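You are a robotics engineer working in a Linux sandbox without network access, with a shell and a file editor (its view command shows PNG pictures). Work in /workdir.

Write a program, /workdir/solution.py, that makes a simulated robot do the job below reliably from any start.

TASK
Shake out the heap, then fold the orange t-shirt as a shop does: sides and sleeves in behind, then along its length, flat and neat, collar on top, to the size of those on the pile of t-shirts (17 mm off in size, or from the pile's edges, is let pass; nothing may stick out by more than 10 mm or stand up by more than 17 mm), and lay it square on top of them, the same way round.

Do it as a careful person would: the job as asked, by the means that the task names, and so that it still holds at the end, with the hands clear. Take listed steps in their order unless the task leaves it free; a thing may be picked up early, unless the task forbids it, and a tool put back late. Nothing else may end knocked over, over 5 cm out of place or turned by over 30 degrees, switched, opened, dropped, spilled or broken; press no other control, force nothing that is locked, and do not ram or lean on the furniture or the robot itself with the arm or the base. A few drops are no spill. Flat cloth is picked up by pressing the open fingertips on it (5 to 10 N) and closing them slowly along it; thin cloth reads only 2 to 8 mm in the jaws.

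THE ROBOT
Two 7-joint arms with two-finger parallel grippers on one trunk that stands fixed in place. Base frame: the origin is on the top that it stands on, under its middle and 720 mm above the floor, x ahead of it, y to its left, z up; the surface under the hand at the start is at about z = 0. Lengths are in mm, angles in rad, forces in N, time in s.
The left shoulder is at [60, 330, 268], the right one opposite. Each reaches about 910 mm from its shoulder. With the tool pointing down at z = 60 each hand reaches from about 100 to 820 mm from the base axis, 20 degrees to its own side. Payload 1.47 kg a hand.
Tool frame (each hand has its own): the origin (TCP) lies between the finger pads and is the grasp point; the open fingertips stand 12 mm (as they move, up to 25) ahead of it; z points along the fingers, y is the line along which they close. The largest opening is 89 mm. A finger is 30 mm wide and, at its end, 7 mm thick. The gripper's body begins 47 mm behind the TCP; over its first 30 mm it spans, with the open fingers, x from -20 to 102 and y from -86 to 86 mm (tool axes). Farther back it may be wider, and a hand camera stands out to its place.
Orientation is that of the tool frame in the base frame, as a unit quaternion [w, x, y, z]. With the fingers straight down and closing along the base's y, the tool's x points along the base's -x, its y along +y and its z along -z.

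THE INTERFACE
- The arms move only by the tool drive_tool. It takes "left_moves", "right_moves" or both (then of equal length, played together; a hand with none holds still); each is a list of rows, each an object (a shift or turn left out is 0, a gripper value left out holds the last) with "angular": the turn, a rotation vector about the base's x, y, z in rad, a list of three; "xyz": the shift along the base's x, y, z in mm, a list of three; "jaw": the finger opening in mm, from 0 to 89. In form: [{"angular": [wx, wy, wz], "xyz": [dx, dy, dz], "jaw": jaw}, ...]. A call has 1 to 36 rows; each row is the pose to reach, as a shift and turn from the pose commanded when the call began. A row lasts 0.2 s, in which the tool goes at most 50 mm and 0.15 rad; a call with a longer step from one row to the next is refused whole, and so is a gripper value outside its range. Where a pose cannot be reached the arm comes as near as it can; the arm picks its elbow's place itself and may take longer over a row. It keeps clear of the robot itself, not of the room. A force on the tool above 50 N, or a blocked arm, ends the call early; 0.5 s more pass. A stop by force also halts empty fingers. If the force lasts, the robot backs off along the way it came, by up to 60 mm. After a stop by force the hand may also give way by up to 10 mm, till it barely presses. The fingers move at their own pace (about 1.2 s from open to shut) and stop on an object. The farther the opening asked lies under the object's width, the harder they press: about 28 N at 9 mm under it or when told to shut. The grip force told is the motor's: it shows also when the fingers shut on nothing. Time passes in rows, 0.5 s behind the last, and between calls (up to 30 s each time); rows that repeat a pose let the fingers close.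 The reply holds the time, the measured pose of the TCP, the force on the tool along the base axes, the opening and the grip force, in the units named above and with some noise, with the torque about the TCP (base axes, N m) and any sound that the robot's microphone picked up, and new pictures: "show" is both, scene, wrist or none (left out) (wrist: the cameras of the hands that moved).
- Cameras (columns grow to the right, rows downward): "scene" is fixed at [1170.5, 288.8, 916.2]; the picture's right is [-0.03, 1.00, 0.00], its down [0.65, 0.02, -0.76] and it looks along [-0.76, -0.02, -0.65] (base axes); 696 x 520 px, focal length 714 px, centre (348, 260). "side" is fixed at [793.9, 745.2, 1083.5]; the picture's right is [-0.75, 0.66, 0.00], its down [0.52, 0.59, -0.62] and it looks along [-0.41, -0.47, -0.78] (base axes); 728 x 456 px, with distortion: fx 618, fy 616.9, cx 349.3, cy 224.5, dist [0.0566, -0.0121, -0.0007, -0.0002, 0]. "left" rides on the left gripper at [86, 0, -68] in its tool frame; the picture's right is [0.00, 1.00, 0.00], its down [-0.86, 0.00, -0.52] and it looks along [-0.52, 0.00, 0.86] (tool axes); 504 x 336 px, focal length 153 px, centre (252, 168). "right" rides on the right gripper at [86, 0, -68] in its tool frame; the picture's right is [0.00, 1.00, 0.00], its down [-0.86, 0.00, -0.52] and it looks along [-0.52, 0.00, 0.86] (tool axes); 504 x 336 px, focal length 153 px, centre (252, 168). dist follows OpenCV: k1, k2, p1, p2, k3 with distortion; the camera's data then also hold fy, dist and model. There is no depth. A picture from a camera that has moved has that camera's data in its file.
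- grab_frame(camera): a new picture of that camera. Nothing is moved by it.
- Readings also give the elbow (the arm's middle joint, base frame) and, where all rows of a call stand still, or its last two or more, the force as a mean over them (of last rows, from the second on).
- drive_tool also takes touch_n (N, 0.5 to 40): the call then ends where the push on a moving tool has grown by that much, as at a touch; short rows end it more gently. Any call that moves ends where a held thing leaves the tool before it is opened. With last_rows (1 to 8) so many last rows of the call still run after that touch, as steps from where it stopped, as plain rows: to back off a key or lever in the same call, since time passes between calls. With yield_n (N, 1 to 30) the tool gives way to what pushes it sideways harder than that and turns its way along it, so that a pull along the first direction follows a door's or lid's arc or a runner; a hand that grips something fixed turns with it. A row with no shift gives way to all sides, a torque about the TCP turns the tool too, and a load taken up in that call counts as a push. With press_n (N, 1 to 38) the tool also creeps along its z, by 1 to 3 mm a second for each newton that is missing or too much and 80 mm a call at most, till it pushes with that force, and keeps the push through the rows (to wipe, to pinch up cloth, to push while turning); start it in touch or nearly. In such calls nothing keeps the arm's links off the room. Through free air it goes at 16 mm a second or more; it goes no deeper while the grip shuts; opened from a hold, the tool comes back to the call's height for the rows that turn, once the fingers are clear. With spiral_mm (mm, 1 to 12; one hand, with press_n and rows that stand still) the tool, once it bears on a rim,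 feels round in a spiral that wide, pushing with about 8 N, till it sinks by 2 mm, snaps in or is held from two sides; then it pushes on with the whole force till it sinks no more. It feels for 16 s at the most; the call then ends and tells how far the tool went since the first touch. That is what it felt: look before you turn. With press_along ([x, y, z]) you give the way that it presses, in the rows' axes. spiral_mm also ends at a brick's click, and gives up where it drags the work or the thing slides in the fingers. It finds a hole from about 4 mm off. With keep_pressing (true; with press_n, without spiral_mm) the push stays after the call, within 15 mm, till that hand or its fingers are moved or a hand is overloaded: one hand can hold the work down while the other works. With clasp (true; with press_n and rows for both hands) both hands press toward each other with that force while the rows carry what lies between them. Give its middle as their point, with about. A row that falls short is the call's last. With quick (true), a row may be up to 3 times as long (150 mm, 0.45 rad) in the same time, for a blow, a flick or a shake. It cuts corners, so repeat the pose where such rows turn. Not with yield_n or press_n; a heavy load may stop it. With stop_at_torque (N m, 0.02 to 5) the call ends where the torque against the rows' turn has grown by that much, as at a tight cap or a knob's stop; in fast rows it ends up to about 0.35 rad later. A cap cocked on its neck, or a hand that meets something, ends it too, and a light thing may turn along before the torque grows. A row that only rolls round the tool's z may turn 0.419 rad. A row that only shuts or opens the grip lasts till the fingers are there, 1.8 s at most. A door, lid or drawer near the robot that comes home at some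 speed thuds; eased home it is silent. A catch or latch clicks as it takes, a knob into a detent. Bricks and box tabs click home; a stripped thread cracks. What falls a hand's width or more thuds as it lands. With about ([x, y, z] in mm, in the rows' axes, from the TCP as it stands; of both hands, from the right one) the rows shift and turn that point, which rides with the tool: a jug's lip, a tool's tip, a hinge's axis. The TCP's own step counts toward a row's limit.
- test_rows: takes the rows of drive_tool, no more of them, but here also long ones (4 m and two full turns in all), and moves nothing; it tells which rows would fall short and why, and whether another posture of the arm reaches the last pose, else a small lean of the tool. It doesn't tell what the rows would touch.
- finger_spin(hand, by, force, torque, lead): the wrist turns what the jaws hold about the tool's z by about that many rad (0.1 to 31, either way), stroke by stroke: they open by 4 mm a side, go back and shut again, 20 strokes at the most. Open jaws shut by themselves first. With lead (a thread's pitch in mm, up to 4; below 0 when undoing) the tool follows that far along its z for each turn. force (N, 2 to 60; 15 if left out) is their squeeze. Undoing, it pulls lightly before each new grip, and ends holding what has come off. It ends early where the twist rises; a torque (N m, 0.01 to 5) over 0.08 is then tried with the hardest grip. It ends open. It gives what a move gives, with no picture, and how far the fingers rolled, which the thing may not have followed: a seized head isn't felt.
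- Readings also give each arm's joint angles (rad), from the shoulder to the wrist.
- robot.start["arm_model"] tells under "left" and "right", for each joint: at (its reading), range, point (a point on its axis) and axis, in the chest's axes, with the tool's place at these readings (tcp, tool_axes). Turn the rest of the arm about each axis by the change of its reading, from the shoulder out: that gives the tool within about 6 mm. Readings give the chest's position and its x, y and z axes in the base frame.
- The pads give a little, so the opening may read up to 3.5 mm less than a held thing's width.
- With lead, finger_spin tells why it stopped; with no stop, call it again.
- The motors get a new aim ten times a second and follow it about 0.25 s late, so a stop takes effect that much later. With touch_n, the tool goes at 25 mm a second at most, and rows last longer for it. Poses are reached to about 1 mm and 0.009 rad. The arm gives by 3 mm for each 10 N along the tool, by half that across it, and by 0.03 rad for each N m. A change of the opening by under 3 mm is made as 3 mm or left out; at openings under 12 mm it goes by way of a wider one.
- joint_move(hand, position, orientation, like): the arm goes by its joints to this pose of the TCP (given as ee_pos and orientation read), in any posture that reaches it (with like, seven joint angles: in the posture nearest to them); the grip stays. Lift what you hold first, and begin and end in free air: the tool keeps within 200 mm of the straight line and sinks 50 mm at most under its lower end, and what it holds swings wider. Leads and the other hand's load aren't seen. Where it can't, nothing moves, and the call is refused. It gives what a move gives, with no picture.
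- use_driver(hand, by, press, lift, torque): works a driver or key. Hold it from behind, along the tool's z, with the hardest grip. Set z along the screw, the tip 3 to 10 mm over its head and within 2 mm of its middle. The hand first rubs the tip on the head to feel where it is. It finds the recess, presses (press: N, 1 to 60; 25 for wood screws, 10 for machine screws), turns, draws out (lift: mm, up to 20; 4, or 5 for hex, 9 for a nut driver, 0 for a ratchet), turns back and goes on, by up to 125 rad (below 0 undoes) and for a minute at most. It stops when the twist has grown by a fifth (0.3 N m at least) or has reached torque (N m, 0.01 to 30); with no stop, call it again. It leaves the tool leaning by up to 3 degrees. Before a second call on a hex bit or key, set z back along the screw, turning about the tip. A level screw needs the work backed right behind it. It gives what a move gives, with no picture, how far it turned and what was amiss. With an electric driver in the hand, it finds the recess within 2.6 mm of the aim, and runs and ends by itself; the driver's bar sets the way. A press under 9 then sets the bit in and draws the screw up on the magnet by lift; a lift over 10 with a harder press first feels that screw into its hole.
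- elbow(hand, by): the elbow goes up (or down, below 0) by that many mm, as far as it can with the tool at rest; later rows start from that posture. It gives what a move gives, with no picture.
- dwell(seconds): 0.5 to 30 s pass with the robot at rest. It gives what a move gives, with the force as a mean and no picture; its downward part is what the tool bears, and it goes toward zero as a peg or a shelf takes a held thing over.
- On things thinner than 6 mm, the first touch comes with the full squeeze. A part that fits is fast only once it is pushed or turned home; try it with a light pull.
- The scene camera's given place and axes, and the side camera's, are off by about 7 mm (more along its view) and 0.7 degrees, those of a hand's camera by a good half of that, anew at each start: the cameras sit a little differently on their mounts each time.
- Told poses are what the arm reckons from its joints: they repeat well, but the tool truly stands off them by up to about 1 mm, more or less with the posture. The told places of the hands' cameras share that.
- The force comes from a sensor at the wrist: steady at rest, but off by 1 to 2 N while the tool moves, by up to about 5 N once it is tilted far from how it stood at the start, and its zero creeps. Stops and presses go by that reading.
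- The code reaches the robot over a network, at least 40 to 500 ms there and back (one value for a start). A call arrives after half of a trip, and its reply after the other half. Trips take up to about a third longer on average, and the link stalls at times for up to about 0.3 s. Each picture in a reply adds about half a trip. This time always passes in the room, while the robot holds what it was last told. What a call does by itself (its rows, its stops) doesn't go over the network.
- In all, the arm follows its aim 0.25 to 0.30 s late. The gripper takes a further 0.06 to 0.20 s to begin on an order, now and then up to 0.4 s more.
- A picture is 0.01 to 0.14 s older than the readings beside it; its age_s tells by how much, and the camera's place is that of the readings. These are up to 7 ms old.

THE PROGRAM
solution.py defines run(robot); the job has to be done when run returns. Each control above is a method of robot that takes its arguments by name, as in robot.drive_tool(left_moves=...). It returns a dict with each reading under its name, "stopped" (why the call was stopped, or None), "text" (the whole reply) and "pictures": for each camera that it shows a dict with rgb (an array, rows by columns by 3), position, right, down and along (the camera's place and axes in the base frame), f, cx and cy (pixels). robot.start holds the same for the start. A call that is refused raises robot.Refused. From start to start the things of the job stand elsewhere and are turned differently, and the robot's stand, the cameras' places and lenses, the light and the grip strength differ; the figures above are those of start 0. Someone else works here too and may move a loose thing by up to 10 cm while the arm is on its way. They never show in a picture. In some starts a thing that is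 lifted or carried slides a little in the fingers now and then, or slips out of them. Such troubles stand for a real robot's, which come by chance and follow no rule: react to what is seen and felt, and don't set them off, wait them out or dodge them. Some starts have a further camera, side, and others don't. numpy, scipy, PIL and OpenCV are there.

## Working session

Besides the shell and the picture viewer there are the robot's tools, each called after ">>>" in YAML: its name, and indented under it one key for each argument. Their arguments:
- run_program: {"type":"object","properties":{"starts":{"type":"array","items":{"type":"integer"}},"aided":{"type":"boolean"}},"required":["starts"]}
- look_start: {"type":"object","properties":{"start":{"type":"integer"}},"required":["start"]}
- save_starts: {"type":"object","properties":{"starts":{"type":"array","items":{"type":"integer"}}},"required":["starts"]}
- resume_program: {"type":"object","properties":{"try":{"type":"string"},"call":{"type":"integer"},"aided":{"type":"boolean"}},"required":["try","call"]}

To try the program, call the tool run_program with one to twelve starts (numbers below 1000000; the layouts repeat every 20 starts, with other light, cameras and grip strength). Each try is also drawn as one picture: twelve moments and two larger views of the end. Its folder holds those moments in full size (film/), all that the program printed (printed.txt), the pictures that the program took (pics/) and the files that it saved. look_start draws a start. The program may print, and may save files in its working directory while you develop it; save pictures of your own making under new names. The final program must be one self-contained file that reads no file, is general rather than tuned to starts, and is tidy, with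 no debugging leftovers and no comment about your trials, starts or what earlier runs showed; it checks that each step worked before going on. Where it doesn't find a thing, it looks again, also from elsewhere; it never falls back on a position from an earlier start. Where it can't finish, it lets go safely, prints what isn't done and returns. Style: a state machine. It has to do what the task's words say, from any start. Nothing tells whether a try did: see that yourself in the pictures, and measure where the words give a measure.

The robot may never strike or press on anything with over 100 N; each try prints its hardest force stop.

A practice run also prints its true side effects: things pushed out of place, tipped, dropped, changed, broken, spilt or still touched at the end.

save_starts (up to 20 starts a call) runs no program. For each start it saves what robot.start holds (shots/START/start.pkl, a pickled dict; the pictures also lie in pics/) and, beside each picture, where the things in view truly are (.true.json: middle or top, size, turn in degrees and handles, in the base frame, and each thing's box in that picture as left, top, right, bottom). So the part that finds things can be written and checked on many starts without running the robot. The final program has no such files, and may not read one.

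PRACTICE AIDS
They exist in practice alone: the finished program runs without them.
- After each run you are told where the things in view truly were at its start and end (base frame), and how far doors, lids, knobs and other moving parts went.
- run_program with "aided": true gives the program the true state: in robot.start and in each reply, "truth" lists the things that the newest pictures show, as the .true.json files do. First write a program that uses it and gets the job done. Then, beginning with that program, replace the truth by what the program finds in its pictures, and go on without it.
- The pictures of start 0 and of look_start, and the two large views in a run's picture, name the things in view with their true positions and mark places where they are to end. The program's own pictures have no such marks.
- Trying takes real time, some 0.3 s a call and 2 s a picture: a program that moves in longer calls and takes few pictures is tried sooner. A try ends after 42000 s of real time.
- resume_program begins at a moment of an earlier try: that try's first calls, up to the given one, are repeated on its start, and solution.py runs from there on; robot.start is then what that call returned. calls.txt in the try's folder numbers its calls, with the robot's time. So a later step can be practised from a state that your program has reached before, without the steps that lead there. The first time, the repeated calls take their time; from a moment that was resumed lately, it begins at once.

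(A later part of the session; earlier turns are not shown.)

```bash
cd /workdir; cat src/d_see.py
```

```text
# ---------------------------------------------------------------- seeing

FLOOR_Z = -720.0
PILE_TOP = 42.0
ORANGE = 0.41            # redness half way between the table's and the shirt's


class Camera:
    """The place and lens with which a picture was taken."""

    def __init__(self, picture):
        self.told = {name: value for name, value in picture.items() if name != "rgb"}
        self.remount(np.zeros(6))

    def remount(self, error):
        """Corrects the camera's told place by a shift and a turn in its own axes."""
        axes = np.array([self.told[name] for name in ("right", "down", "along")], float)
        self.position = np.array(self.told["position"], float) + error[:3] @ axes
        self.axes = Rotation.from_rotvec(error[3:]).as_matrix() @ axes

    def project(self, points):
        p = self.told
        local = (np.asarray(points, np.float32) - self.position.astype(np.float32)) @ self.axes.T.astype(np.float32)
        flat = local[..., :2] / np.maximum(local[..., 2:], 1.0)
        seen = local[..., 2] > 1.0
        if p.get("dist") is not None:
            k1, k2, p1, p2, k3 = p["dist"]
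            x, y, r2 = flat[..., 0], flat[..., 1], np.minimum((flat ** 2).sum(-1), 4)
            flat = flat * (1 + r2 * (k1 + r2 * (k2 + r2 * k3)))[..., None] + np.stack(
                [2 * p1 * x * y + p2 * (r2 + 2 * x * x), p1 * (r2 + 2 * y * y) + 2 * p2 * x * y], -1)
            seen &= r2 < 1.5
        pixels = flat * np.float32([p["f"], p.get("fy") or p["f"]]) + np.float32([p["cx"] - 0.5, p["cy"] - 0.5])
        return np.where(seen[..., None], np.clip(pixels, -10, 5000), -10).astype(np.float32)

    def on_table(self, pixels):
        """Where the rays of a hand camera's pixels meet the table's plane."""
        p = self.told
        rays = at_height((pixels - [p["cx"] - 0.5, p["cy"] - 0.5]) / p["f"], 1.0) @ self.axes
        return self.position[:2] - rays[:, :2] * self.position[2] / rays[:, 2:]


class View(Camera):
    """A picture, sorted by colour against the table's green."""

    def __init__(self, picture):
        super().__init__(picture)
        rgb = cv2.GaussianBlur(np.asarray(picture["rgb"], np.float32), (0, 0), 0.6) + 4
        red, blue = np.log(rgb[..., 0] / rgb[..., 1]), np.log(rgb[..., 2] / rgb[..., 1])
        green = (red < -0.12) & (blue < 0) & (blue > -0.5) & (rgb[..., 1] > 50)
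        cast = (np.median(red[green]), np.median(blue[green])) if green.sum() > 1500 else (-0.26, -0.23)
        red, blue, lit = red - cast[0], blue - cast[1], rgb.max(-1) > 42
        self.greenness = rgb[..., 1] - rgb[..., 0]
        self.brightness = rgb.mean(-1)
        self.redness = np.where(lit, red + 0.5 * blue, 0.2).astype(np.float32)
        self.table = lit & (red < 0.13) & (np.abs(blue) < 0.2) & (red + blue < 0.24)
        self.yellow = lit & (red > 0.15) & (blue < -0.3) & (self.redness < 0.3)
        self.pale = (rgb.max(-1) > 90) & (red > 0.12) & (blue < -0.04) & (self.redness < 0.36)
        self.grey = lit & (red > 0.14) & (blue > 0.06) & (self.redness < ORANGE)

    def sample(self, image, pixels, outside=0.0):
        return cv2.remap(np.asarray(image, np.float32), pixels, None, cv2.INTER_LINEAR, borderValue=outside)


class Chart:
    """A square grid on a level plane, on which pictures are laid as seen from straight above."""

    def __init__(self, centre, reach, step):
        self.corner, self.step = np.asarray(centre, float) - reach, step
        ticks = np.arange(0, 2 * reach, step, dtype=np.float32)
        self.points = np.stack(np.meshgrid(ticks, ticks), -1) + self.corner.astype(np.float32)

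    def read(self, image, points, outside=0):
        cells = np.round((np.asarray(points)[..., :2] - self.corner) / self.step).astype(int)
        inside = ((cells >= 0) & (cells < len(image))).all(-1)
        cells = np.clip(cells, 0, len(image) - 1)
        return np.where(inside, image[cells[..., 1], cells[..., 0]], outside)

    def disc(self, mm):
        return cv2.getStructuringElement(cv2.MORPH_ELLIPSE, (2 * int(mm / self.step) + 1,) * 2)

    def opened(self, mask, mm):
        return cv2.morphologyEx(mask.astype(np.uint8), cv2.MORPH_OPEN, self.disc(mm)) > 0

    def closed(self, mask, mm):
        return cv2.morphologyEx(mask.astype(np.uint8), cv2.MORPH_CLOSE, self.disc(mm)) > 0

    def blob(self, mask):
        """The largest patch of a mask with its holes filled, and its outline; None if there is none."""
        contours, _ = cv2.findContours(mask.astype(np.uint8), cv2.RETR_EXTERNAL, cv2.CHAIN_APPROX_NONE)
        contour = max(contours, key=cv2.contourArea, default=None)
        if contour is None or cv2.contourArea(contour) * self.step ** 2 < 2000:
            return None
        filled = cv2.drawContours(np.zeros(mask.shape, np.uint8), [contour], -1, 1, -1) > 0
        return Patch(self, filled, contour[:, 0] * self.step + self.corner)


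@dataclass
class Patch:
    """A thing's shape from above."""
    chart: Chart
    mask: np.ndarray
    outline: np.ndarray
    print_mask: np.ndarray = None

    @property
    def area(self):
        return self.mask.sum() * self.chart.step ** 2

    @property
    def centre(self):
        return self.chart.points[self.mask].mean(0).astype(float)

    @property
    def print_area(self):
        return self.print_mask.sum() * self.chart.step ** 2

    def covers(self, points):
        return self.chart.read(self.mask, points) > 0

    def extent(self, frame, stations, axis, sign):
        """How far the shape reaches along one of a frame's axes, at stations on the other; NaN where it is absent."""
        ticks = np.arange(-600, 600, 1.0)
        local = np.stack(np.broadcast_arrays(ticks * sign, np.asarray(stations, float)[:, None]), -1)
        inside = self.covers(frame.world(local[..., ::-1] if axis else local))
        return np.where(inside.any(1), sign * (ticks[-1 - inside[:, ::-1].argmax(1)] + 0.5), np.nan)


def fit_line(stations, values):
    """Offset and slope of a line through most of the values."""
    stations, values = np.asarray(stations, float)[np.isfinite(values)], values[np.isfinite(values)]
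    if len(values) < 3:
        raise Setback("an edge of the shirt is not to be seen")
    i, j = np.triu_indices(len(values), max(1, len(values) // 4))
    slope = np.median((values[j] - values[i]) / (stations[j] - stations[i]))
    return np.median(values - slope * stations), slope


def square_up(patch, angle):
    """The rectangle of a folded shirt, from its two long edges and its ends."""
    frame = Frame(patch.centre, angle)
    for _ in range(2):
        ahead = frame.local(patch.outline)[:, 0]
        stations = np.linspace(ahead.min() + 25, ahead.max() - 45, 20)
        (left, left_slope), (right, right_slope) = (fit_line(stations, patch.extent(frame, stations, 1, s)) for s in (1, -1))
        frame = Frame(frame.world([0, (left + right) / 2]), frame.angle + np.arctan((left_slope + right_slope) / 2))
    across = np.linspace(-0.4, 0.4, 33) * (left - right)
    front = np.nanpercentile(patch.extent(frame, across, 0, 1), 92)
    back = np.nanmedian(patch.extent(frame, across, 0, -1))
    return Box(frame.world([(front + back) / 2, 0]), frame.angle, np.array([front - back, left - right]))


def collar_sign(patch, box):
    """Above 0 if the neck and the sloping shoulders are at the box's front end, below 0 if at its back."""
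    across = np.linspace(-0.44, 0.44, 23) * box.size[1]
    ends = [sign * patch.extent(box, across, 0, sign) for sign in (1, -1)]
    neck, middle, shoulder = (np.abs(np.abs(across) / box.size[1] - share) < 0.05 for share in (0.27, 0.0, 0.44))
    front, back = (2 * np.nanmean(end[neck]) - np.nanmean(end[middle]) - np.nanmean(end[shoulder]) for end in ends)
    return front - back


def find_pile(view, near):
    """The pile as a box that points where its collars point."""
    chart = Chart(near, 260, 1.0)
    pixels = view.project(at_height(chart.points, PILE_TOP - 8))
    top = chart.blob(chart.opened(view.sample(view.yellow, pixels) > 0.5, 4))
    if top is None or not 20000 < top.area < 70000:
        return None
    _, (a, b), degrees = cv2.minAreaRect(top.outline.astype(np.float32))
    angle = np.radians(degrees) + (np.pi / 2 if b > a else 0)
    box = square_up(top, angle)
    box = square_up(top, box.angle + (np.pi if collar_sign(top, box) < 0 else 0))
    box.top = PILE_TOP
    return box if top.area > 0.86 * box.size.prod() and 1.08 < box.size[0] / box.size[1] < 1.4 else None


def find_shirt(views, table, pile, near, reach=480, z=3.0, step=1.5):
    """The orange shirt on the table, from the first view; the others fill in what it can't see
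    and cut off what stands up and so hides the table behind it."""
    chart = Chart(near, reach, step)
    shape = chart.points.shape[:2]
    cloth, pale, known, bare = (np.zeros(shape, bool) for _ in range(4))
    for view in views:
        pixels = view.project(at_height(chart.points, z))
        own_cloth, own_pale = view.sample(view.redness, pixels) > ORANGE, view.sample(view.pale, pixels) > 0.5
        own_bare = view.sample(view.table, pixels) > 0.5
        cloth |= own_cloth & ~known
        pale |= own_pale & ~known
        known |= chart.closed(own_cloth | own_pale | own_bare, 5)
        bare |= cv2.erode(own_bare.astype(np.uint8), chart.disc(5 + z / 2)) > 0
    cloth &= (table.distance(chart.points) < -3) & ~bare
    pale = chart.opened(pale & chart.closed(cloth, 30) & (pile.distance(chart.points) > 25), 3)
    patch = chart.blob(chart.opened(cloth | chart.closed(cloth | pale, 3) & (cv2.dilate(pale.astype(np.uint8), chart.disc(6)) > 0), 3))
    if patch is not None:
        patch.print_mask = pale & patch.mask
    return patch


class Room:
    """The table's outline, the furniture beside it, and the hand cameras' true places on their mounts."""

    def __init__(self, views):
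        self.mounts = {hand: np.zeros(6) for hand in HANDS}
        self.edge_points = []
        self.table = self._rough_table([view for _, view in views])
        for reach in (45, 20):
            self.edge_points = []
            for hand, view in views:
                self._measure_edges(hand, view, reach)
            self._adjust()
            for hand, view in views:
                view.remount(self.mounts[hand])
        self.chart = Chart([200, 0], 1100, 10.0)
        self.furniture = ndimage.distance_transform_edt(~self._find_furniture([view for _, view in views]), 10.0) - 5

    def furniture_distance(self, points):
        cells = np.moveaxis((points[..., :2] - self.chart.corner) / self.chart.step, -1, 0)
        return ndimage.map_coordinates(self.furniture, cells[::-1], order=1, mode="nearest")

    def add(self, hand, view):
        view.remount(self.mounts[hand])
        self._measure_edges(hand, view, 14)
        self._adjust()
        view.remount(self.mounts[hand])

    @staticmethod
    def _rough_table(views):
        chart = Chart([0, 0], 1300, 6.0)
        green, other = (np.zeros(chart.points.shape[:2]) for _ in range(2))
        for view in views:
            pixels = view.project(at_height(chart.points, 0))
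            green += view.sample(view.table, pixels)
            other += view.sample(view.redness > ORANGE, pixels)
        top = chart.blob(chart.opened((green > 0.5) & (green > other), 20))
        if top is None:
            raise Setback("the table is not to be seen")
        edge = top.outline[chart.read(cv2.dilate(other, chart.disc(20)), top.outline) > 0.5]

        def rectangle(angle):
            local = Frame(np.zeros(2), angle).local(top.outline)
            low, high = np.percentile(local, [2, 98], 0)
            return Box(Frame(np.zeros(2), angle).world((low + high) / 2), angle, high - low)

        return max(map(rectangle, np.radians(np.arange(0, 90, 0.5))),
                   key=lambda box: np.exp(-(box.distance(edge) / 15) ** 2).sum())

    def _sides(self, spacing):
        """For each side of the table: its number, points along it, and the way out."""
        corners = self.table.corners()
        for side, (a, b) in enumerate(zip(corners, np.roll(corners, -1, 0))):
            yield side, np.linspace(a, b, int(length(b - a) / spacing) + 1), left_of(unit(b - a))

    def _measure_edges(self, hand, view, reach):
        across = np.arange(-reach - 12, reach + 13.0)
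        for side, points, outward in self._sides(20):
            points = points[2:-2][length(points[2:-2] - view.position[:2]) < 1.4 * view.position[2]]
            if len(points) == 0:
                continue
            pixels = view.project(at_height(points[:, None] + across[:, None] * outward, 0))
            profile = view.sample(view.greenness, pixels, np.nan)
            inner, outer = profile[:, :7].mean(1), profile[:, -7:].mean(1)
            clean = ((view.sample(view.table, pixels)[:, :7].min(1) > 0.9) & np.isfinite(profile).all(1)
                     & (view.sample(view.redness, pixels)[:, -7:].min(1) > ORANGE))
            share = np.clip((profile - outer[:, None]) / np.maximum(inner - outer, 1)[:, None], 0.2, 0.8)
            crossing = across[0] - 0.5 + ((share - 0.2) / 0.6).sum(1)
            if clean.sum() < 8:
                continue
            stations = length(points - points[0])
            offset, slope = fit_line(stations[clean], crossing[clean])
            straight = clean & (np.abs(crossing - offset - slope * stations) < 1.5)
            if straight.sum() >= max(8, 0.6 * clean.sum()) and abs(slope) < 0.04:
                ends = np.flatnonzero(straight)[[0, -1]]
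                found = points[ends] + (offset + slope * stations[ends, None]) * outward
                self.edge_points.append((hand, Camera(view.told), side, view.project(at_height(found, 0)).astype(float)))

    def _adjust(self):
        """Fits the table's sides and both mounts so that all pictures agree on the table's edges."""
        outward = self.table.angle + np.array([0, -0.5, 1, 0.5]) * np.pi
        offsets = direction(outward) @ self.table.origin + self.table.size[[0, 1, 0, 1]] / 2
        spread = np.tile([3.0] * 3 + [0.006] * 3, 2)

        def misses(x):
            found = []
            for hand, camera, side, pixels in self.edge_points:
                camera.remount((x[5:] * spread).reshape(2, 6)[HANDS.index(hand)])
                normal = direction(outward[side] + x[4] / 500)
                found.append((camera.on_table(pixels) @ normal - offsets[side] - x[side]) / 1.2)
            found = np.concatenate(found + [[]])
            return np.concatenate([x[5:], x[:5] / 100, found / (1 + found ** 2 / 4) ** 0.25])

        guess = np.concatenate([np.zeros(5), np.concatenate([self.mounts[hand] for hand in HANDS]) / spread])
        x = least_squares(misses, guess, max_nfev=12).x
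        misses(x)
        self.mounts = dict(zip(HANDS, (x[5:] * spread).reshape(2, 6)))
        reach, angle = offsets + x[:4], self.table.angle + x[4] / 500
        middle = Frame(np.zeros(2), angle).world([(reach[0] - reach[2]) / 2, (reach[3] - reach[1]) / 2])
        self.table = Box(middle, angle, np.array([reach[0] + reach[2], reach[1] + reach[3]]))

    def _find_furniture(self, views):
        """Everything beyond those stretches of the table's edge beside which no picture shows the floor,
        and a hand's width more, since furniture overhangs its feet."""
        blocked = np.zeros(self.chart.points.shape[:2], bool)
        away = np.arange(20, 400, 20.0)
        for _, points, outward in self._sides(10):
            free = np.zeros(len(points), bool)
            floor = at_height(points[:, None] + away[:, None] * outward, FLOOR_Z)
            for view in views:
                pixels = view.project(floor)
                passing = view.position + (floor - view.position) * view.position[2] / (view.position[2] - FLOOR_Z)
                redness = view.sample(view.redness, pixels, np.nan)
                visible = (self.table.distance(passing) > 12) & np.isfinite(redness)
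                free |= (visible.sum(1) >= 4) & (((redness > ORANGE) & visible).sum(1) > 0.75 * visible.sum(1))
            free = ndimage.minimum_filter(ndimage.median_filter(free, 9, mode="nearest"), 35, mode="nearest")
            offset = self.chart.points - points[0]
            place = np.round(offset @ unit(points[-1] - points[0]) / length(points[1] - points[0])).astype(int)
            blocked |= (offset @ outward > 0) & ~free[np.clip(place, 0, len(free) - 1)] & (place >= 0) & (place < len(free))
        return blocked
```

```bash
cd /workdir; cat src/e_move.py src/f_shape.py
```

```text
# ---------------------------------------------------------------- moving

FAST, STEADY, SLOW = 48.0, 32.0, 16.0     # mm in a row
WIDE = 89.0
PRESS = 7.0
HOVER = 130.0
CAMERA_PLACE = np.array([86.0, 0.0, -68.0])                          # of a hand's camera, in the tool frame
CAMERA_AXES = np.array([[0, 1, 0], [-0.86, 0, -0.52], [-0.52, 0, 0.86]])    # its right, down and along


class Hands:
    """The two hands: their readings, paths of rows, and travel through free air."""

    def __init__(self, robot, planner):
        self.robot, self.planner, self.reading = robot, planner, dict(robot.start)
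        self.force_zero = {hand: np.zeros(3) for hand in HANDS}

    def joints(self, hand):
        return np.array(self.reading[hand + "_joint angles"], float)

    def width(self, hand):
        return float(self.reading[hand + "_width"])

    def force(self, hand):
        return np.array(self.reading[hand + "_wrist_force"], float) - self.force_zero[hand]

    def pose(self, hand):
        """The pose that the hand is told to hold: where it presses, a little below where it is."""
        w, x, y, z = self.reading[hand + "_orientation"]
        give = max(self.force(hand)[2] - 1.0, 0.0) / 2.2
        return np.array(self.reading[hand + "_ee_pos"], float) - give * UP, Rotation.from_quat([x, y, z, w]).as_matrix()

    def fingertips(self, hand):
        position, turn = self.pose(hand)
        return position + TIP * turn[:, 2] - corner_drop(turn, self.width(hand)) * UP

    def drive(self, rows, **options):
        """One call of rows; returns why it was stopped, if it was."""
        try:
            reply = self.robot.drive_tool(**{hand + "_moves": moves for hand, moves in rows.items()}, **options)
        except self.robot.Refused as refusal:
            raise Setback(f"a move was refused ({refusal})")
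        self.reading.update(reply)
        return reply["stopped"]

    def set_jaws(self, opening, hands=HANDS):
        hands = [hand for hand in hands if abs(self.width(hand) - opening) > 3.5]
        if hands:
            self.drive({hand: [{"jaw": float(opening)}] for hand in hands})

    def _leg(self, hand, start, end, count):
        """Poses from the key start, or from where the hand is, to the key end."""
        arm = self.planner.arms[hand]
        if start is not None:
            return tool_poses(arm, np.linspace(start, end, count + 1))
        (position, turn), (last_position, last_turn) = self.pose(hand), tool_poses(arm, end)
        shares = np.linspace(0, 1, count + 1)[:, None]
        return (position + shares * (last_position - position),
                rotation_matrices(shares * rotation_vectors(last_turn @ turn.T)) @ turn)

    def follow(self, keys, paces, **options):
        """Takes the hands through their keys, each at its pace; returns why it was stopped."""
        rows, most_turn = {hand: [] for hand in keys}, 0.4 if options.get("quick") else 0.135
        for i, pace in enumerate(np.broadcast_to(paces, len(next(iter(keys.values()))))):
            for count in range(1, 200):
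                legs = {hand: self._leg(hand, k[i - 1] if i else None, k[i], count) for hand, k in keys.items()}
                if all(length(np.diff(p, axis=0)).max() <= pace
                       and length(rotation_vectors(r[1:] @ np.swapaxes(r[:-1], 1, 2))).max() <= most_turn for p, r in legs.values()):
                    break
            for hand, (positions, turns) in legs.items():
                rows[hand] += [(position, turn, keys[hand][i, 7]) for position, turn in zip(positions[1:], turns[1:])]
        origins = {hand: self.pose(hand) for hand in keys}
        for first in range(0, len(rows[next(iter(keys))]), 36):
            call = {hand: [] for hand in keys}
            for hand, (origin, facing) in list(origins.items()):
                for position, turn, jaw in rows[hand][first:first + 36]:
                    call[hand].append({"xyz": (position - origin).tolist(), "jaw": float(jaw),
                                       "angular": rotation_vectors(turn @ facing.T).tolist()})
                    origins[hand] = position, turn
            stopped = self.drive(call, **options)
            if stopped:
                return stopped
        return None

    def falls_short(self, keys):
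        """Asks the robot whether it could follow these tracks from where it is; its objection, if it has one."""
        tracks = np.array(list(keys.values()))
        counts = np.maximum(steps_between(tracks, 110.0, 0.5), 1)
        rows = {}
        for hand, own in zip(keys, subdivide(tracks, counts)[:, 1:37]):
            origin, facing = self.pose(hand)
            rows[hand + "_moves"] = [{"xyz": (position - origin).tolist(), "angular": rotation_vectors(turn @ facing.T).tolist(),
                                      "jaw": float(jaw)} for position, turn, jaw in zip(*tool_poses(self.planner.arms[hand], own), own[:, 7])]
        try:
            text = self.robot.test_rows(**rows)["text"]
        except self.robot.Refused:
            return None
        return text if "would fall short" in text else None

    def shake(self, swing, times, hands=HANDS):
        rows = [{"xyz": [float(v) for v in swing]}, {"xyz": [0.0, 0.0, 0.0]}] * times
        return self.drive({hand: rows for hand in hands}, quick=True)

    def press(self, hands):
        """Presses the open fingertips on the cloth."""
        for least in (4.5, 4.5, 4.5, 3.0, 2.5):
            light = [hand for hand in hands if not least < self.force(hand)[2] < 12]
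            if not light:
                return
            self.drive({hand: [{}] * 3 for hand in light}, press_n=PRESS, press_along=[0.0, 0.0, -1.0])
        raise Setback("the fingertips find nothing to press on")

    def rise(self, height):
        """Takes hands that are lower than this straight up."""
        lifts = {hand: height - self.fingertips(hand)[2] for hand in HANDS if self.fingertips(hand)[2] < height - 15}
        if lifts:
            shares = np.linspace(0, 1, int(max(lifts.values()) / FAST) + 2)[1:]
            self.drive({hand: [{"xyz": [0.0, 0.0, float(lift * share)]} for share in shares] for hand, lift in lifts.items()})

    def way_to(self, goals):
        return self.planner.route({hand: self.joints(hand) for hand in HANDS}, goals)

    def travel(self, goals):
        """Takes the empty hands through free air to these postures."""
        legs, margin = self.way_to(goals)
        if margin < TIGHTEST:
            raise Setback("the arms have no clear way")
        for hand, posture in legs:
            self._joint_move(hand, posture)
        self.force_zero = {hand: np.array(self.reading[hand + "_wrist_force"], float) for hand in HANDS}

    def _joint_move(self, hand, posture, splits=2):
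        (position,), (turn,) = self.planner.arms[hand].pose(posture[None])
        x, y, z, w = Rotation.from_matrix(turn).as_quat()
        try:
            reply = self.robot.joint_move(hand=hand, position=position.tolist(), like=posture.tolist(),
                                          orientation=[float(v) for v in (w, x, y, z)])
        except self.robot.Refused as refusal:
            if not splits:
                raise Setback(f"the {hand} arm can't get there ({refusal})")
            self._joint_move(hand, (self.joints(hand) + posture) / 2, splits - 1)
            return self._joint_move(hand, posture, splits - 1)
        self.reading.update(reply)
        if reply["stopped"] or length(self.pose(hand)[0] - position) > 15:
            raise Setback(f"the {hand} arm did not arrive ({reply['stopped']})")


class Eyes:
    """Takes pictures from suitable places and keeps what is known of the room."""

    def __init__(self, robot, hands, planner):
        self.robot, self.hands, self.planner = robot, hands, planner
        self.room = self.looking = None

    def snap(self, hand):
        view = View(self.robot.grab_frame(camera=hand)["pictures"][hand])
        if self.room is not None:
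            self.room.add(hand, view)
        return view

    def survey(self):
        """Looks all round from above; learns the room and returns the views."""
        self.hands.rise(400)
        self.hands.set_jaws(WIDE)
        views, self.room = [], None
        for turn, pitch in ((-1.4, 0.0), (1.3, 0.15), (-0.5, 0.55), (0.3, 0.4)):
            self.hands.travel({hand: self.planner.posture(hand, self.planner.lookout(hand, turn=turn, pitch=pitch)[None])[0]
                               for hand in HANDS})
            views += [(hand, self.snap(hand)) for hand in HANDS]
        self.room = self.planner.room = Room(views)
        return [view for _, view in views[::-1]]

    def look(self, centre, size):
        """Views of a spot: first from straight above it, then from where the other hand waits."""
        height, back = np.clip(0.75 * size + 150, 300, 520), max(0.5 * size - 130, 0) + 25
        facings, pitches, backs = (part.ravel() for part in np.meshgrid(np.arange(8) * np.pi / 4, (0.55, 0.25), (back, back + 130)))
        keys = key(centre - backs[:, None] * direction(facings), height - 124, facings - np.pi / 2, pitch=pitches, free=1)
        rim = at_height(centre + (0.55 * size + 20) * direction(np.arange(12) * np.pi / 6), 0)

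        def merit(plan):
            (hand,) = plan.keys
            (position,), (turn,) = self.planner.arms[hand].pose(plan.starts[hand][None])
            camera = position + turn @ CAMERA_PLACE
            right, down, along = CAMERA_AXES @ turn.T @ (rim - camera).T
            cut_off = np.max([np.abs(right) - 1.5 * along, -down - along, down - 0.3 * along], 0).clip(0).max()
            return (worth(plan.margin) - 0.5 * cut_off - 0.1 * length(camera[:2] - centre)
                    - 3 * np.abs(plan.starts[hand][[2, 4, 6]]).sum())

        plans = [plan for options in self.planner.options([keys[:, None]], turns=(0.0,)) for plan in options]
        plan = self.reachable(sorted((plan for plan in plans if plan.margin >= TIGHTEST), key=merit, reverse=True)[:8])
        self.hands.travel(plan.starts)
        self.hands.set_jaws(WIDE)
        (hand,) = plan.keys
        self.looking = hand
        return [self.snap(hand), self.snap(other_hand(hand))]

    def sidestep(self, hand, mm=90.0):
        """One more view of the same, from a little to that side on which there is most room."""
        arm, (position, turn) = self.planner.arms[hand], self.hands.pose(hand)
        shifts = at_height(mm * direction(heading(turn[:, 1]) + np.array([0, 1, 0.25, 0.75, -0.25, -0.75]) * np.pi), 0)
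        postures, miss = arm.step(np.tile(self.hands.joints(hand), (len(shifts), 1)), position + shifts, turn, 6)
        margins, balls = self.planner.clearance(hand, postures)
        idle = other_hand(hand)
        gaps = self.planner.between_arms({hand: balls, idle: self.planner.arms[idle].balls(self.hands.joints(idle))})
        best = np.argmax(np.min([margins.min(-1), gaps, COMFORT - 10 * np.floor(miss)], 0))
        self.hands.drive({hand: [{"xyz": (shifts[best] * share).tolist()} for share in (0.5, 1, 1, 1)]})
        return self.snap(hand)

    def reachable(self, plans):
        for plan in plans:
            if self.hands.way_to(plan.starts)[1] >= TIGHTEST:
                return plan
        raise Setback("no hand gets above the spot to look at")

# ---------------------------------------------------------------- the shirt's shape

BODY_WIDTH, BODY_LENGTH = 318.0, 440.0
FOLDED_WIDTH = 183.0
SLEEVE_TIP = np.array([322.0, 238.0])
SIDES = (1, -1)          # to the left and to the right of a frame


def sharp_corners(patch, arm=30.0, step=3.0):
    """The points at which the outline turns outward sharply."""
    ring = ndimage.gaussian_filter1d(patch.outline.astype(float), 1.5, axis=0, mode="wrap")
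    along = np.concatenate([[0], np.cumsum(length(np.diff(ring, axis=0)))])
    ring = np.stack([np.interp(np.arange(0, along[-1], step), along, part) for part in ring.T], 1)
    count = int(arm / step)
    turn = wrap(heading(np.roll(ring, -count, 0) - ring) - heading(ring - np.roll(ring, count, 0)))
    turn *= np.sign(turn.sum())
    return ring[(turn == ndimage.maximum_filter1d(turn, 2 * count + 1, mode="wrap")) & (turn > 0.6)]


def way_in(patch, tip):
    """The heading from a tip into the cloth."""
    near = patch.chart.points[patch.mask]
    return heading(near[length(near - tip) < 45].mean(0) - tip)


def tip_pairs(patch):
    """Pairs of tips that lie far apart, the farthest first."""
    hull = cv2.convexHull(patch.outline.astype(np.float32))[:, 0].astype(float)
    pairs = []
    for a, b in sorted(itertools.combinations(hull, 2), key=lambda pair: -length(pair[0] - pair[1])):
        if all(min(length(a - c) + length(b - d), length(a - d) + length(b - c)) > 90 for c, d in pairs):
            pairs.append((a, b))
    return np.array(pairs[:4])


def grid(aheads, lefts):
    return np.stack(np.meshgrid(aheads, lefts), -1).reshape(-1, 2)


def find_hems(patch):
    """Straight edges as long as the hem with square corners: (likeness, frame that points into the cloth)."""
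    found = []
    for a, b in itertools.permutations(sharp_corners(patch), 2):
        half = length(b - a) / 2
        if not 0.8 < 2 * half / BODY_WIDTH < 1.1:
            continue
        frame = Frame((a + b) / 2, heading(left_of(b - a)))
        across, along = np.linspace(12 - half, half - 12, 24), np.arange(10, 150, 10.0)
        filled, before = (patch.covers(frame.world(grid(ahead, across))).mean() for ahead in (along + 4, [-16.0]))
        beside = [patch.covers(frame.world(grid(along, [side * (half + 18)]))).mean() for side in SIDES]
        crooked = np.percentile(np.abs(np.nan_to_num(patch.extent(frame, across, 0, -1), nan=50)), 85) / 80
        likeness = filled - before - crooked - 0.3 * min(beside) - 0.15 * max(beside) - abs(2 * half / BODY_WIDTH - 0.98)
        if likeness > 0.55:
            found.append((likeness, frame))
    return sorted(found, key=lambda hem: -hem[0])


def hem_grips(patch, frame, inset=20.0):
    """Points on the hem, a finger's width from its left and right ends."""
    ends = [np.nanmedian(patch.extent(frame, [14, 22, 30], 1, side)) - side * inset for side in SIDES]
    return frame.world(end_points(patch, frame, ends, -1))


@dataclass
class Body(Frame):
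    """The shirt lying lengthwise; the origin is the middle of the hem and ahead is toward the collar."""
    width: float = BODY_WIDTH
    reach: float = BODY_LENGTH


def with_ends(patch, frame, width):
    """The body along this frame's axis, from the hem to the points of the neck."""
    back = np.nanmedian(patch.extent(frame, np.linspace(-75, 75, 15), 0, -1))
    front = np.nanpercentile(patch.extent(frame, np.linspace(-65, 65, 27), 0, 1), 90)
    if not np.isfinite(front - back):
        raise Setback("the shirt does not lie where it was laid")
    return Body(frame.world([back, 0]), frame.angle, width, front - back)


def fit_body(patch, frame):
    """The open shirt; its axis runs from the middle of the hem to where the neck is symmetric about it."""
    stations = np.arange(-190, 191, 1.0)
    middles, halves = np.arange(155, 226)[:, None], np.arange(10, 120)
    body = with_ends(patch, frame, BODY_WIDTH)
    for _ in range(2):
        left, right = (np.median(np.nan_to_num(patch.extent(body, [25, 35, 45], 1, side))) for side in SIDES)
        hem = Frame(body.world([0, (left + right) / 2]), body.angle)
        top = np.nan_to_num(patch.extent(hem, stations, 0, 1))
        tilt = 2 * halves * stations[middles] / BODY_LENGTH
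        skew = np.minimum(np.abs(top[middles + halves] - top[middles - halves] + tilt), 12).mean(1)
        body = with_ends(patch, Frame(hem.origin, hem.angle + np.arctan(stations[middles[np.argmin(skew), 0]] / BODY_LENGTH)), left - right)
    return body


def fit_strip(patch, frame, sides=SIDES):
    """The shirt with these sides folded in; its axis runs half the folded width from their edges."""
    stations, width = np.linspace(30, 380, 26), FOLDED_WIDTH
    for _ in range(2):
        offsets, slopes = np.transpose([fit_line(stations, patch.extent(frame, stations, 1, side)) for side in sides])
        if len(sides) == 2:
            width = offsets[0] - offsets[1] + (slopes[0] - slopes[1]) * stations.mean()
        frame = Frame(frame.world([0, np.mean(offsets - np.array(sides) * width / 2)]), frame.angle + np.arctan(slopes.mean()))
    return with_ends(patch, frame, width)


def end_points(patch, frame, lefts, sign):
    """The points of the outline at the frame's front (1) or back (-1) end at these distances to its left."""
    points = np.array([[np.median(patch.extent(frame, left + np.array([-8, 0, 8]), 0, sign)), left] for left in lefts])
    if not np.isfinite(points).all():
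        raise Setback("the edge to be taken is not to be seen")
    return points


def sleeve_end(patch, body, side):
    """The outermost stretch of the sleeve that is as wide as a finger, in the body's frame."""
    stations = np.arange(0.55 * body.reach, body.reach + 40, 3.0)
    out = ndimage.median_filter(np.nan_to_num(side * patch.extent(body, stations, 1, side)), 9, mode="nearest")
    station = stations[out > out.max() - 5].mean()
    return np.array([station, side * np.interp(station, stations, out)])


def sleeve_grips(patch, body, side):
    """Points of the sleeve's outline, the outermost first, and by how much each falls short of that."""
    tip = sleeve_end(patch, body, side)
    stations = tip[0] + np.array([-18, 18, -36, 36, 54, 72])
    points = np.vstack([tip, np.stack([stations, patch.extent(body, stations, 1, side)], 1)])
    return [(point, side * (tip[1] - point[1]) + 0.1 * abs(tip[0] - point[0])) for point in points if side * point[1] > BODY_WIDTH / 2 - 15]


def body_lies_open(body):
    return abs(body.width / BODY_WIDTH - 1) < 0.12 and abs(body.reach / BODY_LENGTH - 1) < 0.06


def sleeves_lie_open(patch, body):
    return all(side * sleeve_end(patch, body, side)[1] > SLEEVE_TIP[1] - 10 for side in SIDES)


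def has_moved(patch, view):
    """Whether the view shows bare table where the shirt was seen to lie."""
    inner = cv2.erode(patch.mask.astype(np.uint8), patch.chart.disc(9)) > 0
    bare = view.sample(view.table, view.project(at_height(patch.chart.points, 3.0))) > 0.5
    return (patch.chart.opened(bare & inner, 2).sum() * patch.chart.step ** 2) > 1200
```

```bash
cd /workdir; cat src/g_paths.py
```

```text
# ---------------------------------------------------------------- paths for handling cloth
# Every track begins with the four keys that take an edge and ends with the four that let it go.

GIVE = 3.2               # how far below a surface the hand aims so as to press on it
FOLD_ALLOWANCE = 6.0     # the cloth that the rounding of a fold takes up
TIPS_HANG, TIPS_SPAN = 300.0, 390.0    # of a shirt that is held by its sleeves
SHAKE_HEIGHT = 520.0
DRAGS = (0.0, 70.0, 140.0, 200.0)
SHOULDER_GRIPS = (150.0, 128.0)
HEM_SHORT = 16.0         # the hem is laid this far short of the neck's points, level with the shoulders


@dataclass(frozen=True)
class Pinch:
    """How an edge is taken or let go. The jaws meet at depth inside it; the open hand comes down with its
    middle at start and first slides on by tuck. With a lean, the outer finger is the lower one."""
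    opening: float
    start: float
    depth: float
    height: float
    lean: float = 0.0
    tuck: float = 0.0

    def keys(self, edge, inward, base=0.0, free=0.0):
        down, slid, shut = (key(edge + inside * direction(inward), base + self.height - GIVE, inward, self.lean, 0.0, free, opening)
                            for inside, opening in ((self.start, self.opening), (self.start + self.tuck, self.opening), (self.depth, 0)))
        return [key(down[..., :2], base + HOVER, inward, self.lean / 2, 0.0, 1.0, self.opening), down, slid, shut]

    def release_keys(self, edge, inward, closing, base):
        """The keys in reverse, with the hand facing the way that is nearest to closing."""
        half_turns = np.pi * np.round((closing - inward) / np.pi)
        return [turned(keys, half_turns) for keys in self.keys(edge, inward, base + GIVE, free=1)[::-1]]


TAKE_TIP = Pinch(44, 28, 28, 4)
TAKE_EDGE = Pinch(36, 8, 24, 2.5)
TAKE_CUFF = Pinch(30, 4, 17, 2.5)
TAKE_STRIP = Pinch(42, 10, 28, 1, 0.1)
TAKE_PACKET = Pinch(50, 12, 30, 0, 0.25)
DROP_TIP = Pinch(36, 0, 0, PILE_TOP + 18)
DROP_EDGE = Pinch(28, 6, 24, 0, 0.45, 6)
DROP_CUFF = Pinch(26, -1, 17, 0, 0.45, 6)
DROP_STRIP = Pinch(30, 8, 28, 0, 0.45, 6)
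DROP_PACKET = Pinch(40, 0, 30, 0, 0.45, 20)


def fold_track(take, drop, edge, line, base, drawn=None, over=0.0):
    """An edge is taken, drawn out to where it would lie if all were flat, and folded over about a point of the line."""
    inward, drawn = heading(line - edge), edge if drawn is None else drawn
    ahead, flap = direction(inward), length(line - drawn)[..., None]
    height = 0.9 * (flap[..., 0] + over - take.depth) + 5
    return track(*take.keys(edge, inward), key(drawn + take.depth * ahead, 12 + length(drawn - edge) / 7, inward),
                 key(line + over * ahead, height, inward, free=np.clip(height / 150, 0, 1)),
                 *drop.release_keys(line + (flap - FOLD_ALLOWANCE) * ahead, inward + np.pi, inward, base))


def hang_tracks(take, drop, edges, inwards, toward, goals, trailing, hang, lead, base=0.0, way=0):
    """Lifts cloth by one grip, or by two (the left hand's first), till it hangs, and lays it down again so that
    it trails from the goals. One hand lays it the other side up, and turns by way whole turns more than it must."""
    if len(edges) == 2:
        before, after = (wrap(heading(pair[0] - pair[1]) - np.pi / 2) for pair in (edges, goals))
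        turn = after - before
    else:
        turn = wrap(trailing + np.pi - inwards[0]) + 2 * np.pi * way
    taken = [take.keys(edge, inward) for edge, inward in zip(edges, inwards)]
    lifted = [keys[-1][..., :2] + 0.5 * hang * direction(toward) for keys in taken]
    run_up = [goal + (hang + drop.depth + lead) * direction(trailing) for goal in goals]
    middle = (np.mean(lifted, 0) + np.mean(run_up, 0) + np.mean(goals, 0)) / 3
    tracks = []
    for keys, inward, goal, up, begin in zip(taken, inwards, goals, lifted, run_up):
        first, last = up - np.mean(lifted, 0), begin - np.mean(run_up, 0)
        midway = (length(first) + length(last))[..., None] / 2 * direction(heading(first) + turn / 2)
        tracks.append(track(*keys, key(up, 0.75 * hang, inward, free=1),
                            key(middle + midway, base + 1.1 * hang + 50, inward + turn / 2, free=1),
                            key(begin, base + hang + 5, inward + turn, free=1),
                            *drop.release_keys(goal, trailing, inward + turn, base)))
    return tracks


def tips_tracks(tips, inwards, place, span=TIPS_SPAN):
    """From two tips of the heap to a lay that leaves the hem at the place's origin."""
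    goals = place.world([TIPS_HANG, span / 2]), place.world([TIPS_HANG, -span / 2])
    swap = goals[0][..., 1:] < goals[1][..., 1:]
    goals = np.where(swap, goals[1], goals[0]), np.where(swap, goals[0], goals[1])
    tracks = hang_tracks(TAKE_TIP, DROP_TIP, tips, inwards, heading(place.origin - np.mean(tips, 0)), goals,
                         place.angle + np.pi, TIPS_HANG, 20)
    for keys in tracks:
        keys[..., 4, :3] = keys[..., 3, :3] + 220 * UP
        keys[..., 5, 2] = SHAKE_HEIGHT
        keys[..., 7:, 3:7] = keys[..., 6:7, 3:7]
    return tracks


def hem_tracks(grips, inward, place, sides):
    """From the hem's corners (the left hand's first) to a lay with these on the given sides of the place."""
    half = length(grips[0] - grips[1]) / 2
    return hang_tracks(TAKE_EDGE, DROP_EDGE, grips, (inward, inward), inward,
                       [place.world([0, side * half]) for side in sides], place.angle, BODY_LENGTH - TAKE_EDGE.depth, 20)


def shoulder_tracks(body, shoulders, back=230.0, height=260.0, drag=12.0):
    """Lifts the shirt by these points of its shoulders, so that the sleeves fall open, and lays it down again."""
    inward = body.angle + np.pi
    return [track(*TAKE_EDGE.keys(body.world([a, b]), inward), key(body.world([a - TAKE_EDGE.depth - back, b]), height, inward, free=1),
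                  *DROP_EDGE.release_keys(body.world([a + drag, b]), inward, inward, 0)) for a, b in shoulders]


def flap_tracks(body, edge, cuff, line, base=6.0):
    """Folds a point of a side edge and the end of the sleeve over the line; all are given in the body's frame."""
    return [fold_track(take, drop, body.world(point), body.world([point[0], line]), height)
            for take, drop, point, height in ((TAKE_EDGE, DROP_EDGE, edge, 6.0), (TAKE_CUFF, DROP_CUFF, cuff, base))]


def hem_over_tracks(strip, hems, reach, drag):
    """Folds the two points of the hem, given in the strip's frame, up to the shoulders."""
    return [fold_track(TAKE_STRIP, DROP_STRIP, strip.world([a, b]), strip.world([(a + reach - HEM_SHORT + FOLD_ALLOWANCE) / 2 - drag, b]),
                       14, strip.world([a - drag, b])) for a, b in hems]


def stack_jobs(packet, pile, grips, inward):
    """The ways to turn the packet over onto the pile by these grips, which are given in its frame."""
    jobs = []
    for order, way in ([(grips, 0), (grips[::-1], 0)] if len(grips) == 2 else [(grips, way) for way in (0, -1, 1)]):
        jobs.append(hang_tracks(TAKE_PACKET, DROP_PACKET, [packet.world(grip) for grip in order], [packet.angle + inward] * len(order),
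                                packet.angle + inward, [pile.world(np.multiply(grip, [1, -1])) for grip in order],
                                pile.angle + inward, packet.size[0] - TAKE_PACKET.depth, 10, PILE_TOP, way))
    return jobs


def packet_grips(size, end=-1):
    """Where the packet is taken at its front (1) or back (-1) end, in its frame, and the way in from there."""
    return [[end * size[0] / 2, side * (size[1] / 2 - 28)] for side in SIDES], np.pi * (end > 0)


class Places:
    """Rates the places on the table where the shirt might lie, as frames at the middle of its hem."""

    def __init__(self, planner):
        self.planner, self.folding = planner, None
        x, y, angle = np.meshgrid(np.arange(160, 560, 15.0), np.arange(-330, 331, 15.0), np.radians(np.arange(0, 360, 6.0)))
        self.all = Frame(np.stack([x.ravel(), y.ravel()], 1), angle.ravel())

    def _intrusions(self, places, points):
        """How far these points of the shirt lie on the pile, beyond the table, and against the robot."""
        feet = [(arm.shoulder[:2], 66) for arm in self.planner.arms.values()] + [(np.array([5.0, 0.0]), 50)]
        ahead, left, worst = places.ahead, places.left, -np.inf
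        for a, b in points:
            at = places.origin + a * ahead + b * left
            robot = np.max([radius - length(at - centre) for centre, radius in feet], 0)
            worst = np.maximum(worst, [-self.planner.pile.distance(at), self.planner.room.table.distance(at), robot])
        return worst

    def _shortlist(self, reach, parts, count):
        """The places at which the parts (points, room that they need, weights) lie best; and what they cost."""
        places = Frame(self.all.origin - reach / 2 * self.all.ahead, self.all.angle)
        cost = sum(np.array(weights) @ np.maximum(self._intrusions(places, points) + room, 0) for points, room, weights in parts)
        chosen, crowded = [], cost.copy()
        for _ in range(count):
            chosen.append(np.argmin(crowded))
            apart = np.hypot(length(self.all.origin - self.all.origin[chosen[-1]]), 200 * wrap(places.angle - places.angle[chosen[-1]]))
            crowded += 25 * np.exp(-(apart / 40) ** 2) + 1e3 * (apart == 0)
        return Frame(places.origin[chosen], places.angle[chosen]), cost[chosen]

    def _choose(self, places, batches, turns):
        """The best place and its plan, from batches of (tracks for all places, their costs)."""
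        jobs = [job for tracks, _ in batches for job in zip(*tracks)]
        costs = np.concatenate([cost for _, cost in batches])
        rough = np.concatenate([self.planner.promises(tracks, orders=[HANDS], turns=turns) for tracks, _ in batches])
        few = np.argsort(costs - rough)[:6]
        plan, best = self.planner.best_plan([jobs[i] for i in few], costs[few], orders=[HANDS], turns=turns)
        place = few[best] % len(places.angle)
        return Frame(places.origin[place], places.angle[place]), plan

    def plan_shaking(self, tips, inwards):
        """The right hand rather takes the tip that lies more to the right and, of two in line, the farther one."""
        places, costs = self.for_shaking()
        batches = [(tips_tracks(tips[::order], inwards[::order], places), costs - 15 * order * unit(tips[0] - tips[1]) @ direction(1.8))
                   for order in (1, -1)]
        return self._choose(places, batches, np.array([0, 1, 0.5, -0.5]) * np.pi)

    def plan_spreading(self, grips, inward, face_up):
        """Lays the shirt face down at a place for folding; grips are the hem's left and right corners."""
        self.folding = self.folding or self.for_folding()
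        places, costs = self.folding
        sides = np.array(SIDES) * (-1 if face_up else 1)
        return self._choose(places, [(hem_tracks(grips[::order], inward, places, sides[::order]), costs) for order in (1, -1)], (0.0, np.pi))

    def for_shaking(self):
        """Places at which the shirt can trail from its sleeves and be taken up by its hem."""
        half = BODY_WIDTH / 2
        places, cost = self._shortlist(TIPS_HANG, [
            (grid([-25, 30, 60], [-half - 10, -80, 0, 80, half + 10]), 15, (1, 1, 1)),
            (grid(np.linspace(60, TIPS_HANG, 5), np.linspace(-half, half, 7)), 0, (0.7, 0.3, 3)),
            (grid([TIPS_HANG], [-TIPS_SPAN / 2, TIPS_SPAN / 2]), 10, (0.3, 0.3, 3))], 60)
        taking = [track(*TAKE_EDGE.keys(places.world([20, side * (half - 20)]), places.angle)) for side in SIDES]
        return places, cost - self.planner.promises(taking)

    def for_folding(self):
        """Places at which the shirt can be laid out, folded and taken to the pile."""
        half, line, along = BODY_WIDTH / 2, FOLDED_WIDTH / 2, np.linspace(0, BODY_LENGTH, 12)
        flap_grips = np.array([[50, half], SLEEVE_TIP])
        places, cost = self._shortlist(BODY_LENGTH, [
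            (grid(along, [-line, -30, 30, line]), 8, (1, 1, 1)),
            (grid(0.95 * along, [-half, half]), 0, (0.25, 0.25, 1)),
            (np.vstack([flap_grips, flap_grips * [1, -1]]), 12, (1, 1, 1)),
            (grid([300, 360, 420], [-225, 225]), 0, (0.15, 0.15, 0.2))], 70)
        scores = [self.planner.promises(flap_tracks(places, *flap_grips * [1, side], side * line)) for side in SIDES]
        scores.append(np.max([self.length_scores(places, BODY_LENGTH, drag) for drag in DRAGS], 0))
        return places, cost - np.minimum(scores, 8).sum(0)

    def length_scores(self, strips, reach, drag):
        """How well strips at these places are drawn back by drag, folded along their length and stacked."""
        size = np.array([(reach + HEM_SHORT) / 2, FOLDED_WIDTH])
        packet = Box(strips.world([reach - drag - size[0] / 2, 0]), strips.angle, size)
        hems = [[0.0, side * (FOLDED_WIDTH / 2 - 20)] for side in SIDES]
        stacking = np.max([self.planner.promises(job, orders=[HANDS])
                           for job in stack_jobs(packet, self.planner.pile, *packet_grips(size))], 0)
        beside = grid(np.array([0, 80, 160]) - drag, [-FOLDED_WIDTH / 2, FOLDED_WIDTH / 2])
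        return (np.minimum(self.planner.promises(hem_over_tracks(strips, hems, reach, drag)), stacking) - 0.03 * drag
                - np.array([1, 0.3, 1]) @ np.maximum(self._intrusions(strips, beside), 0))
```

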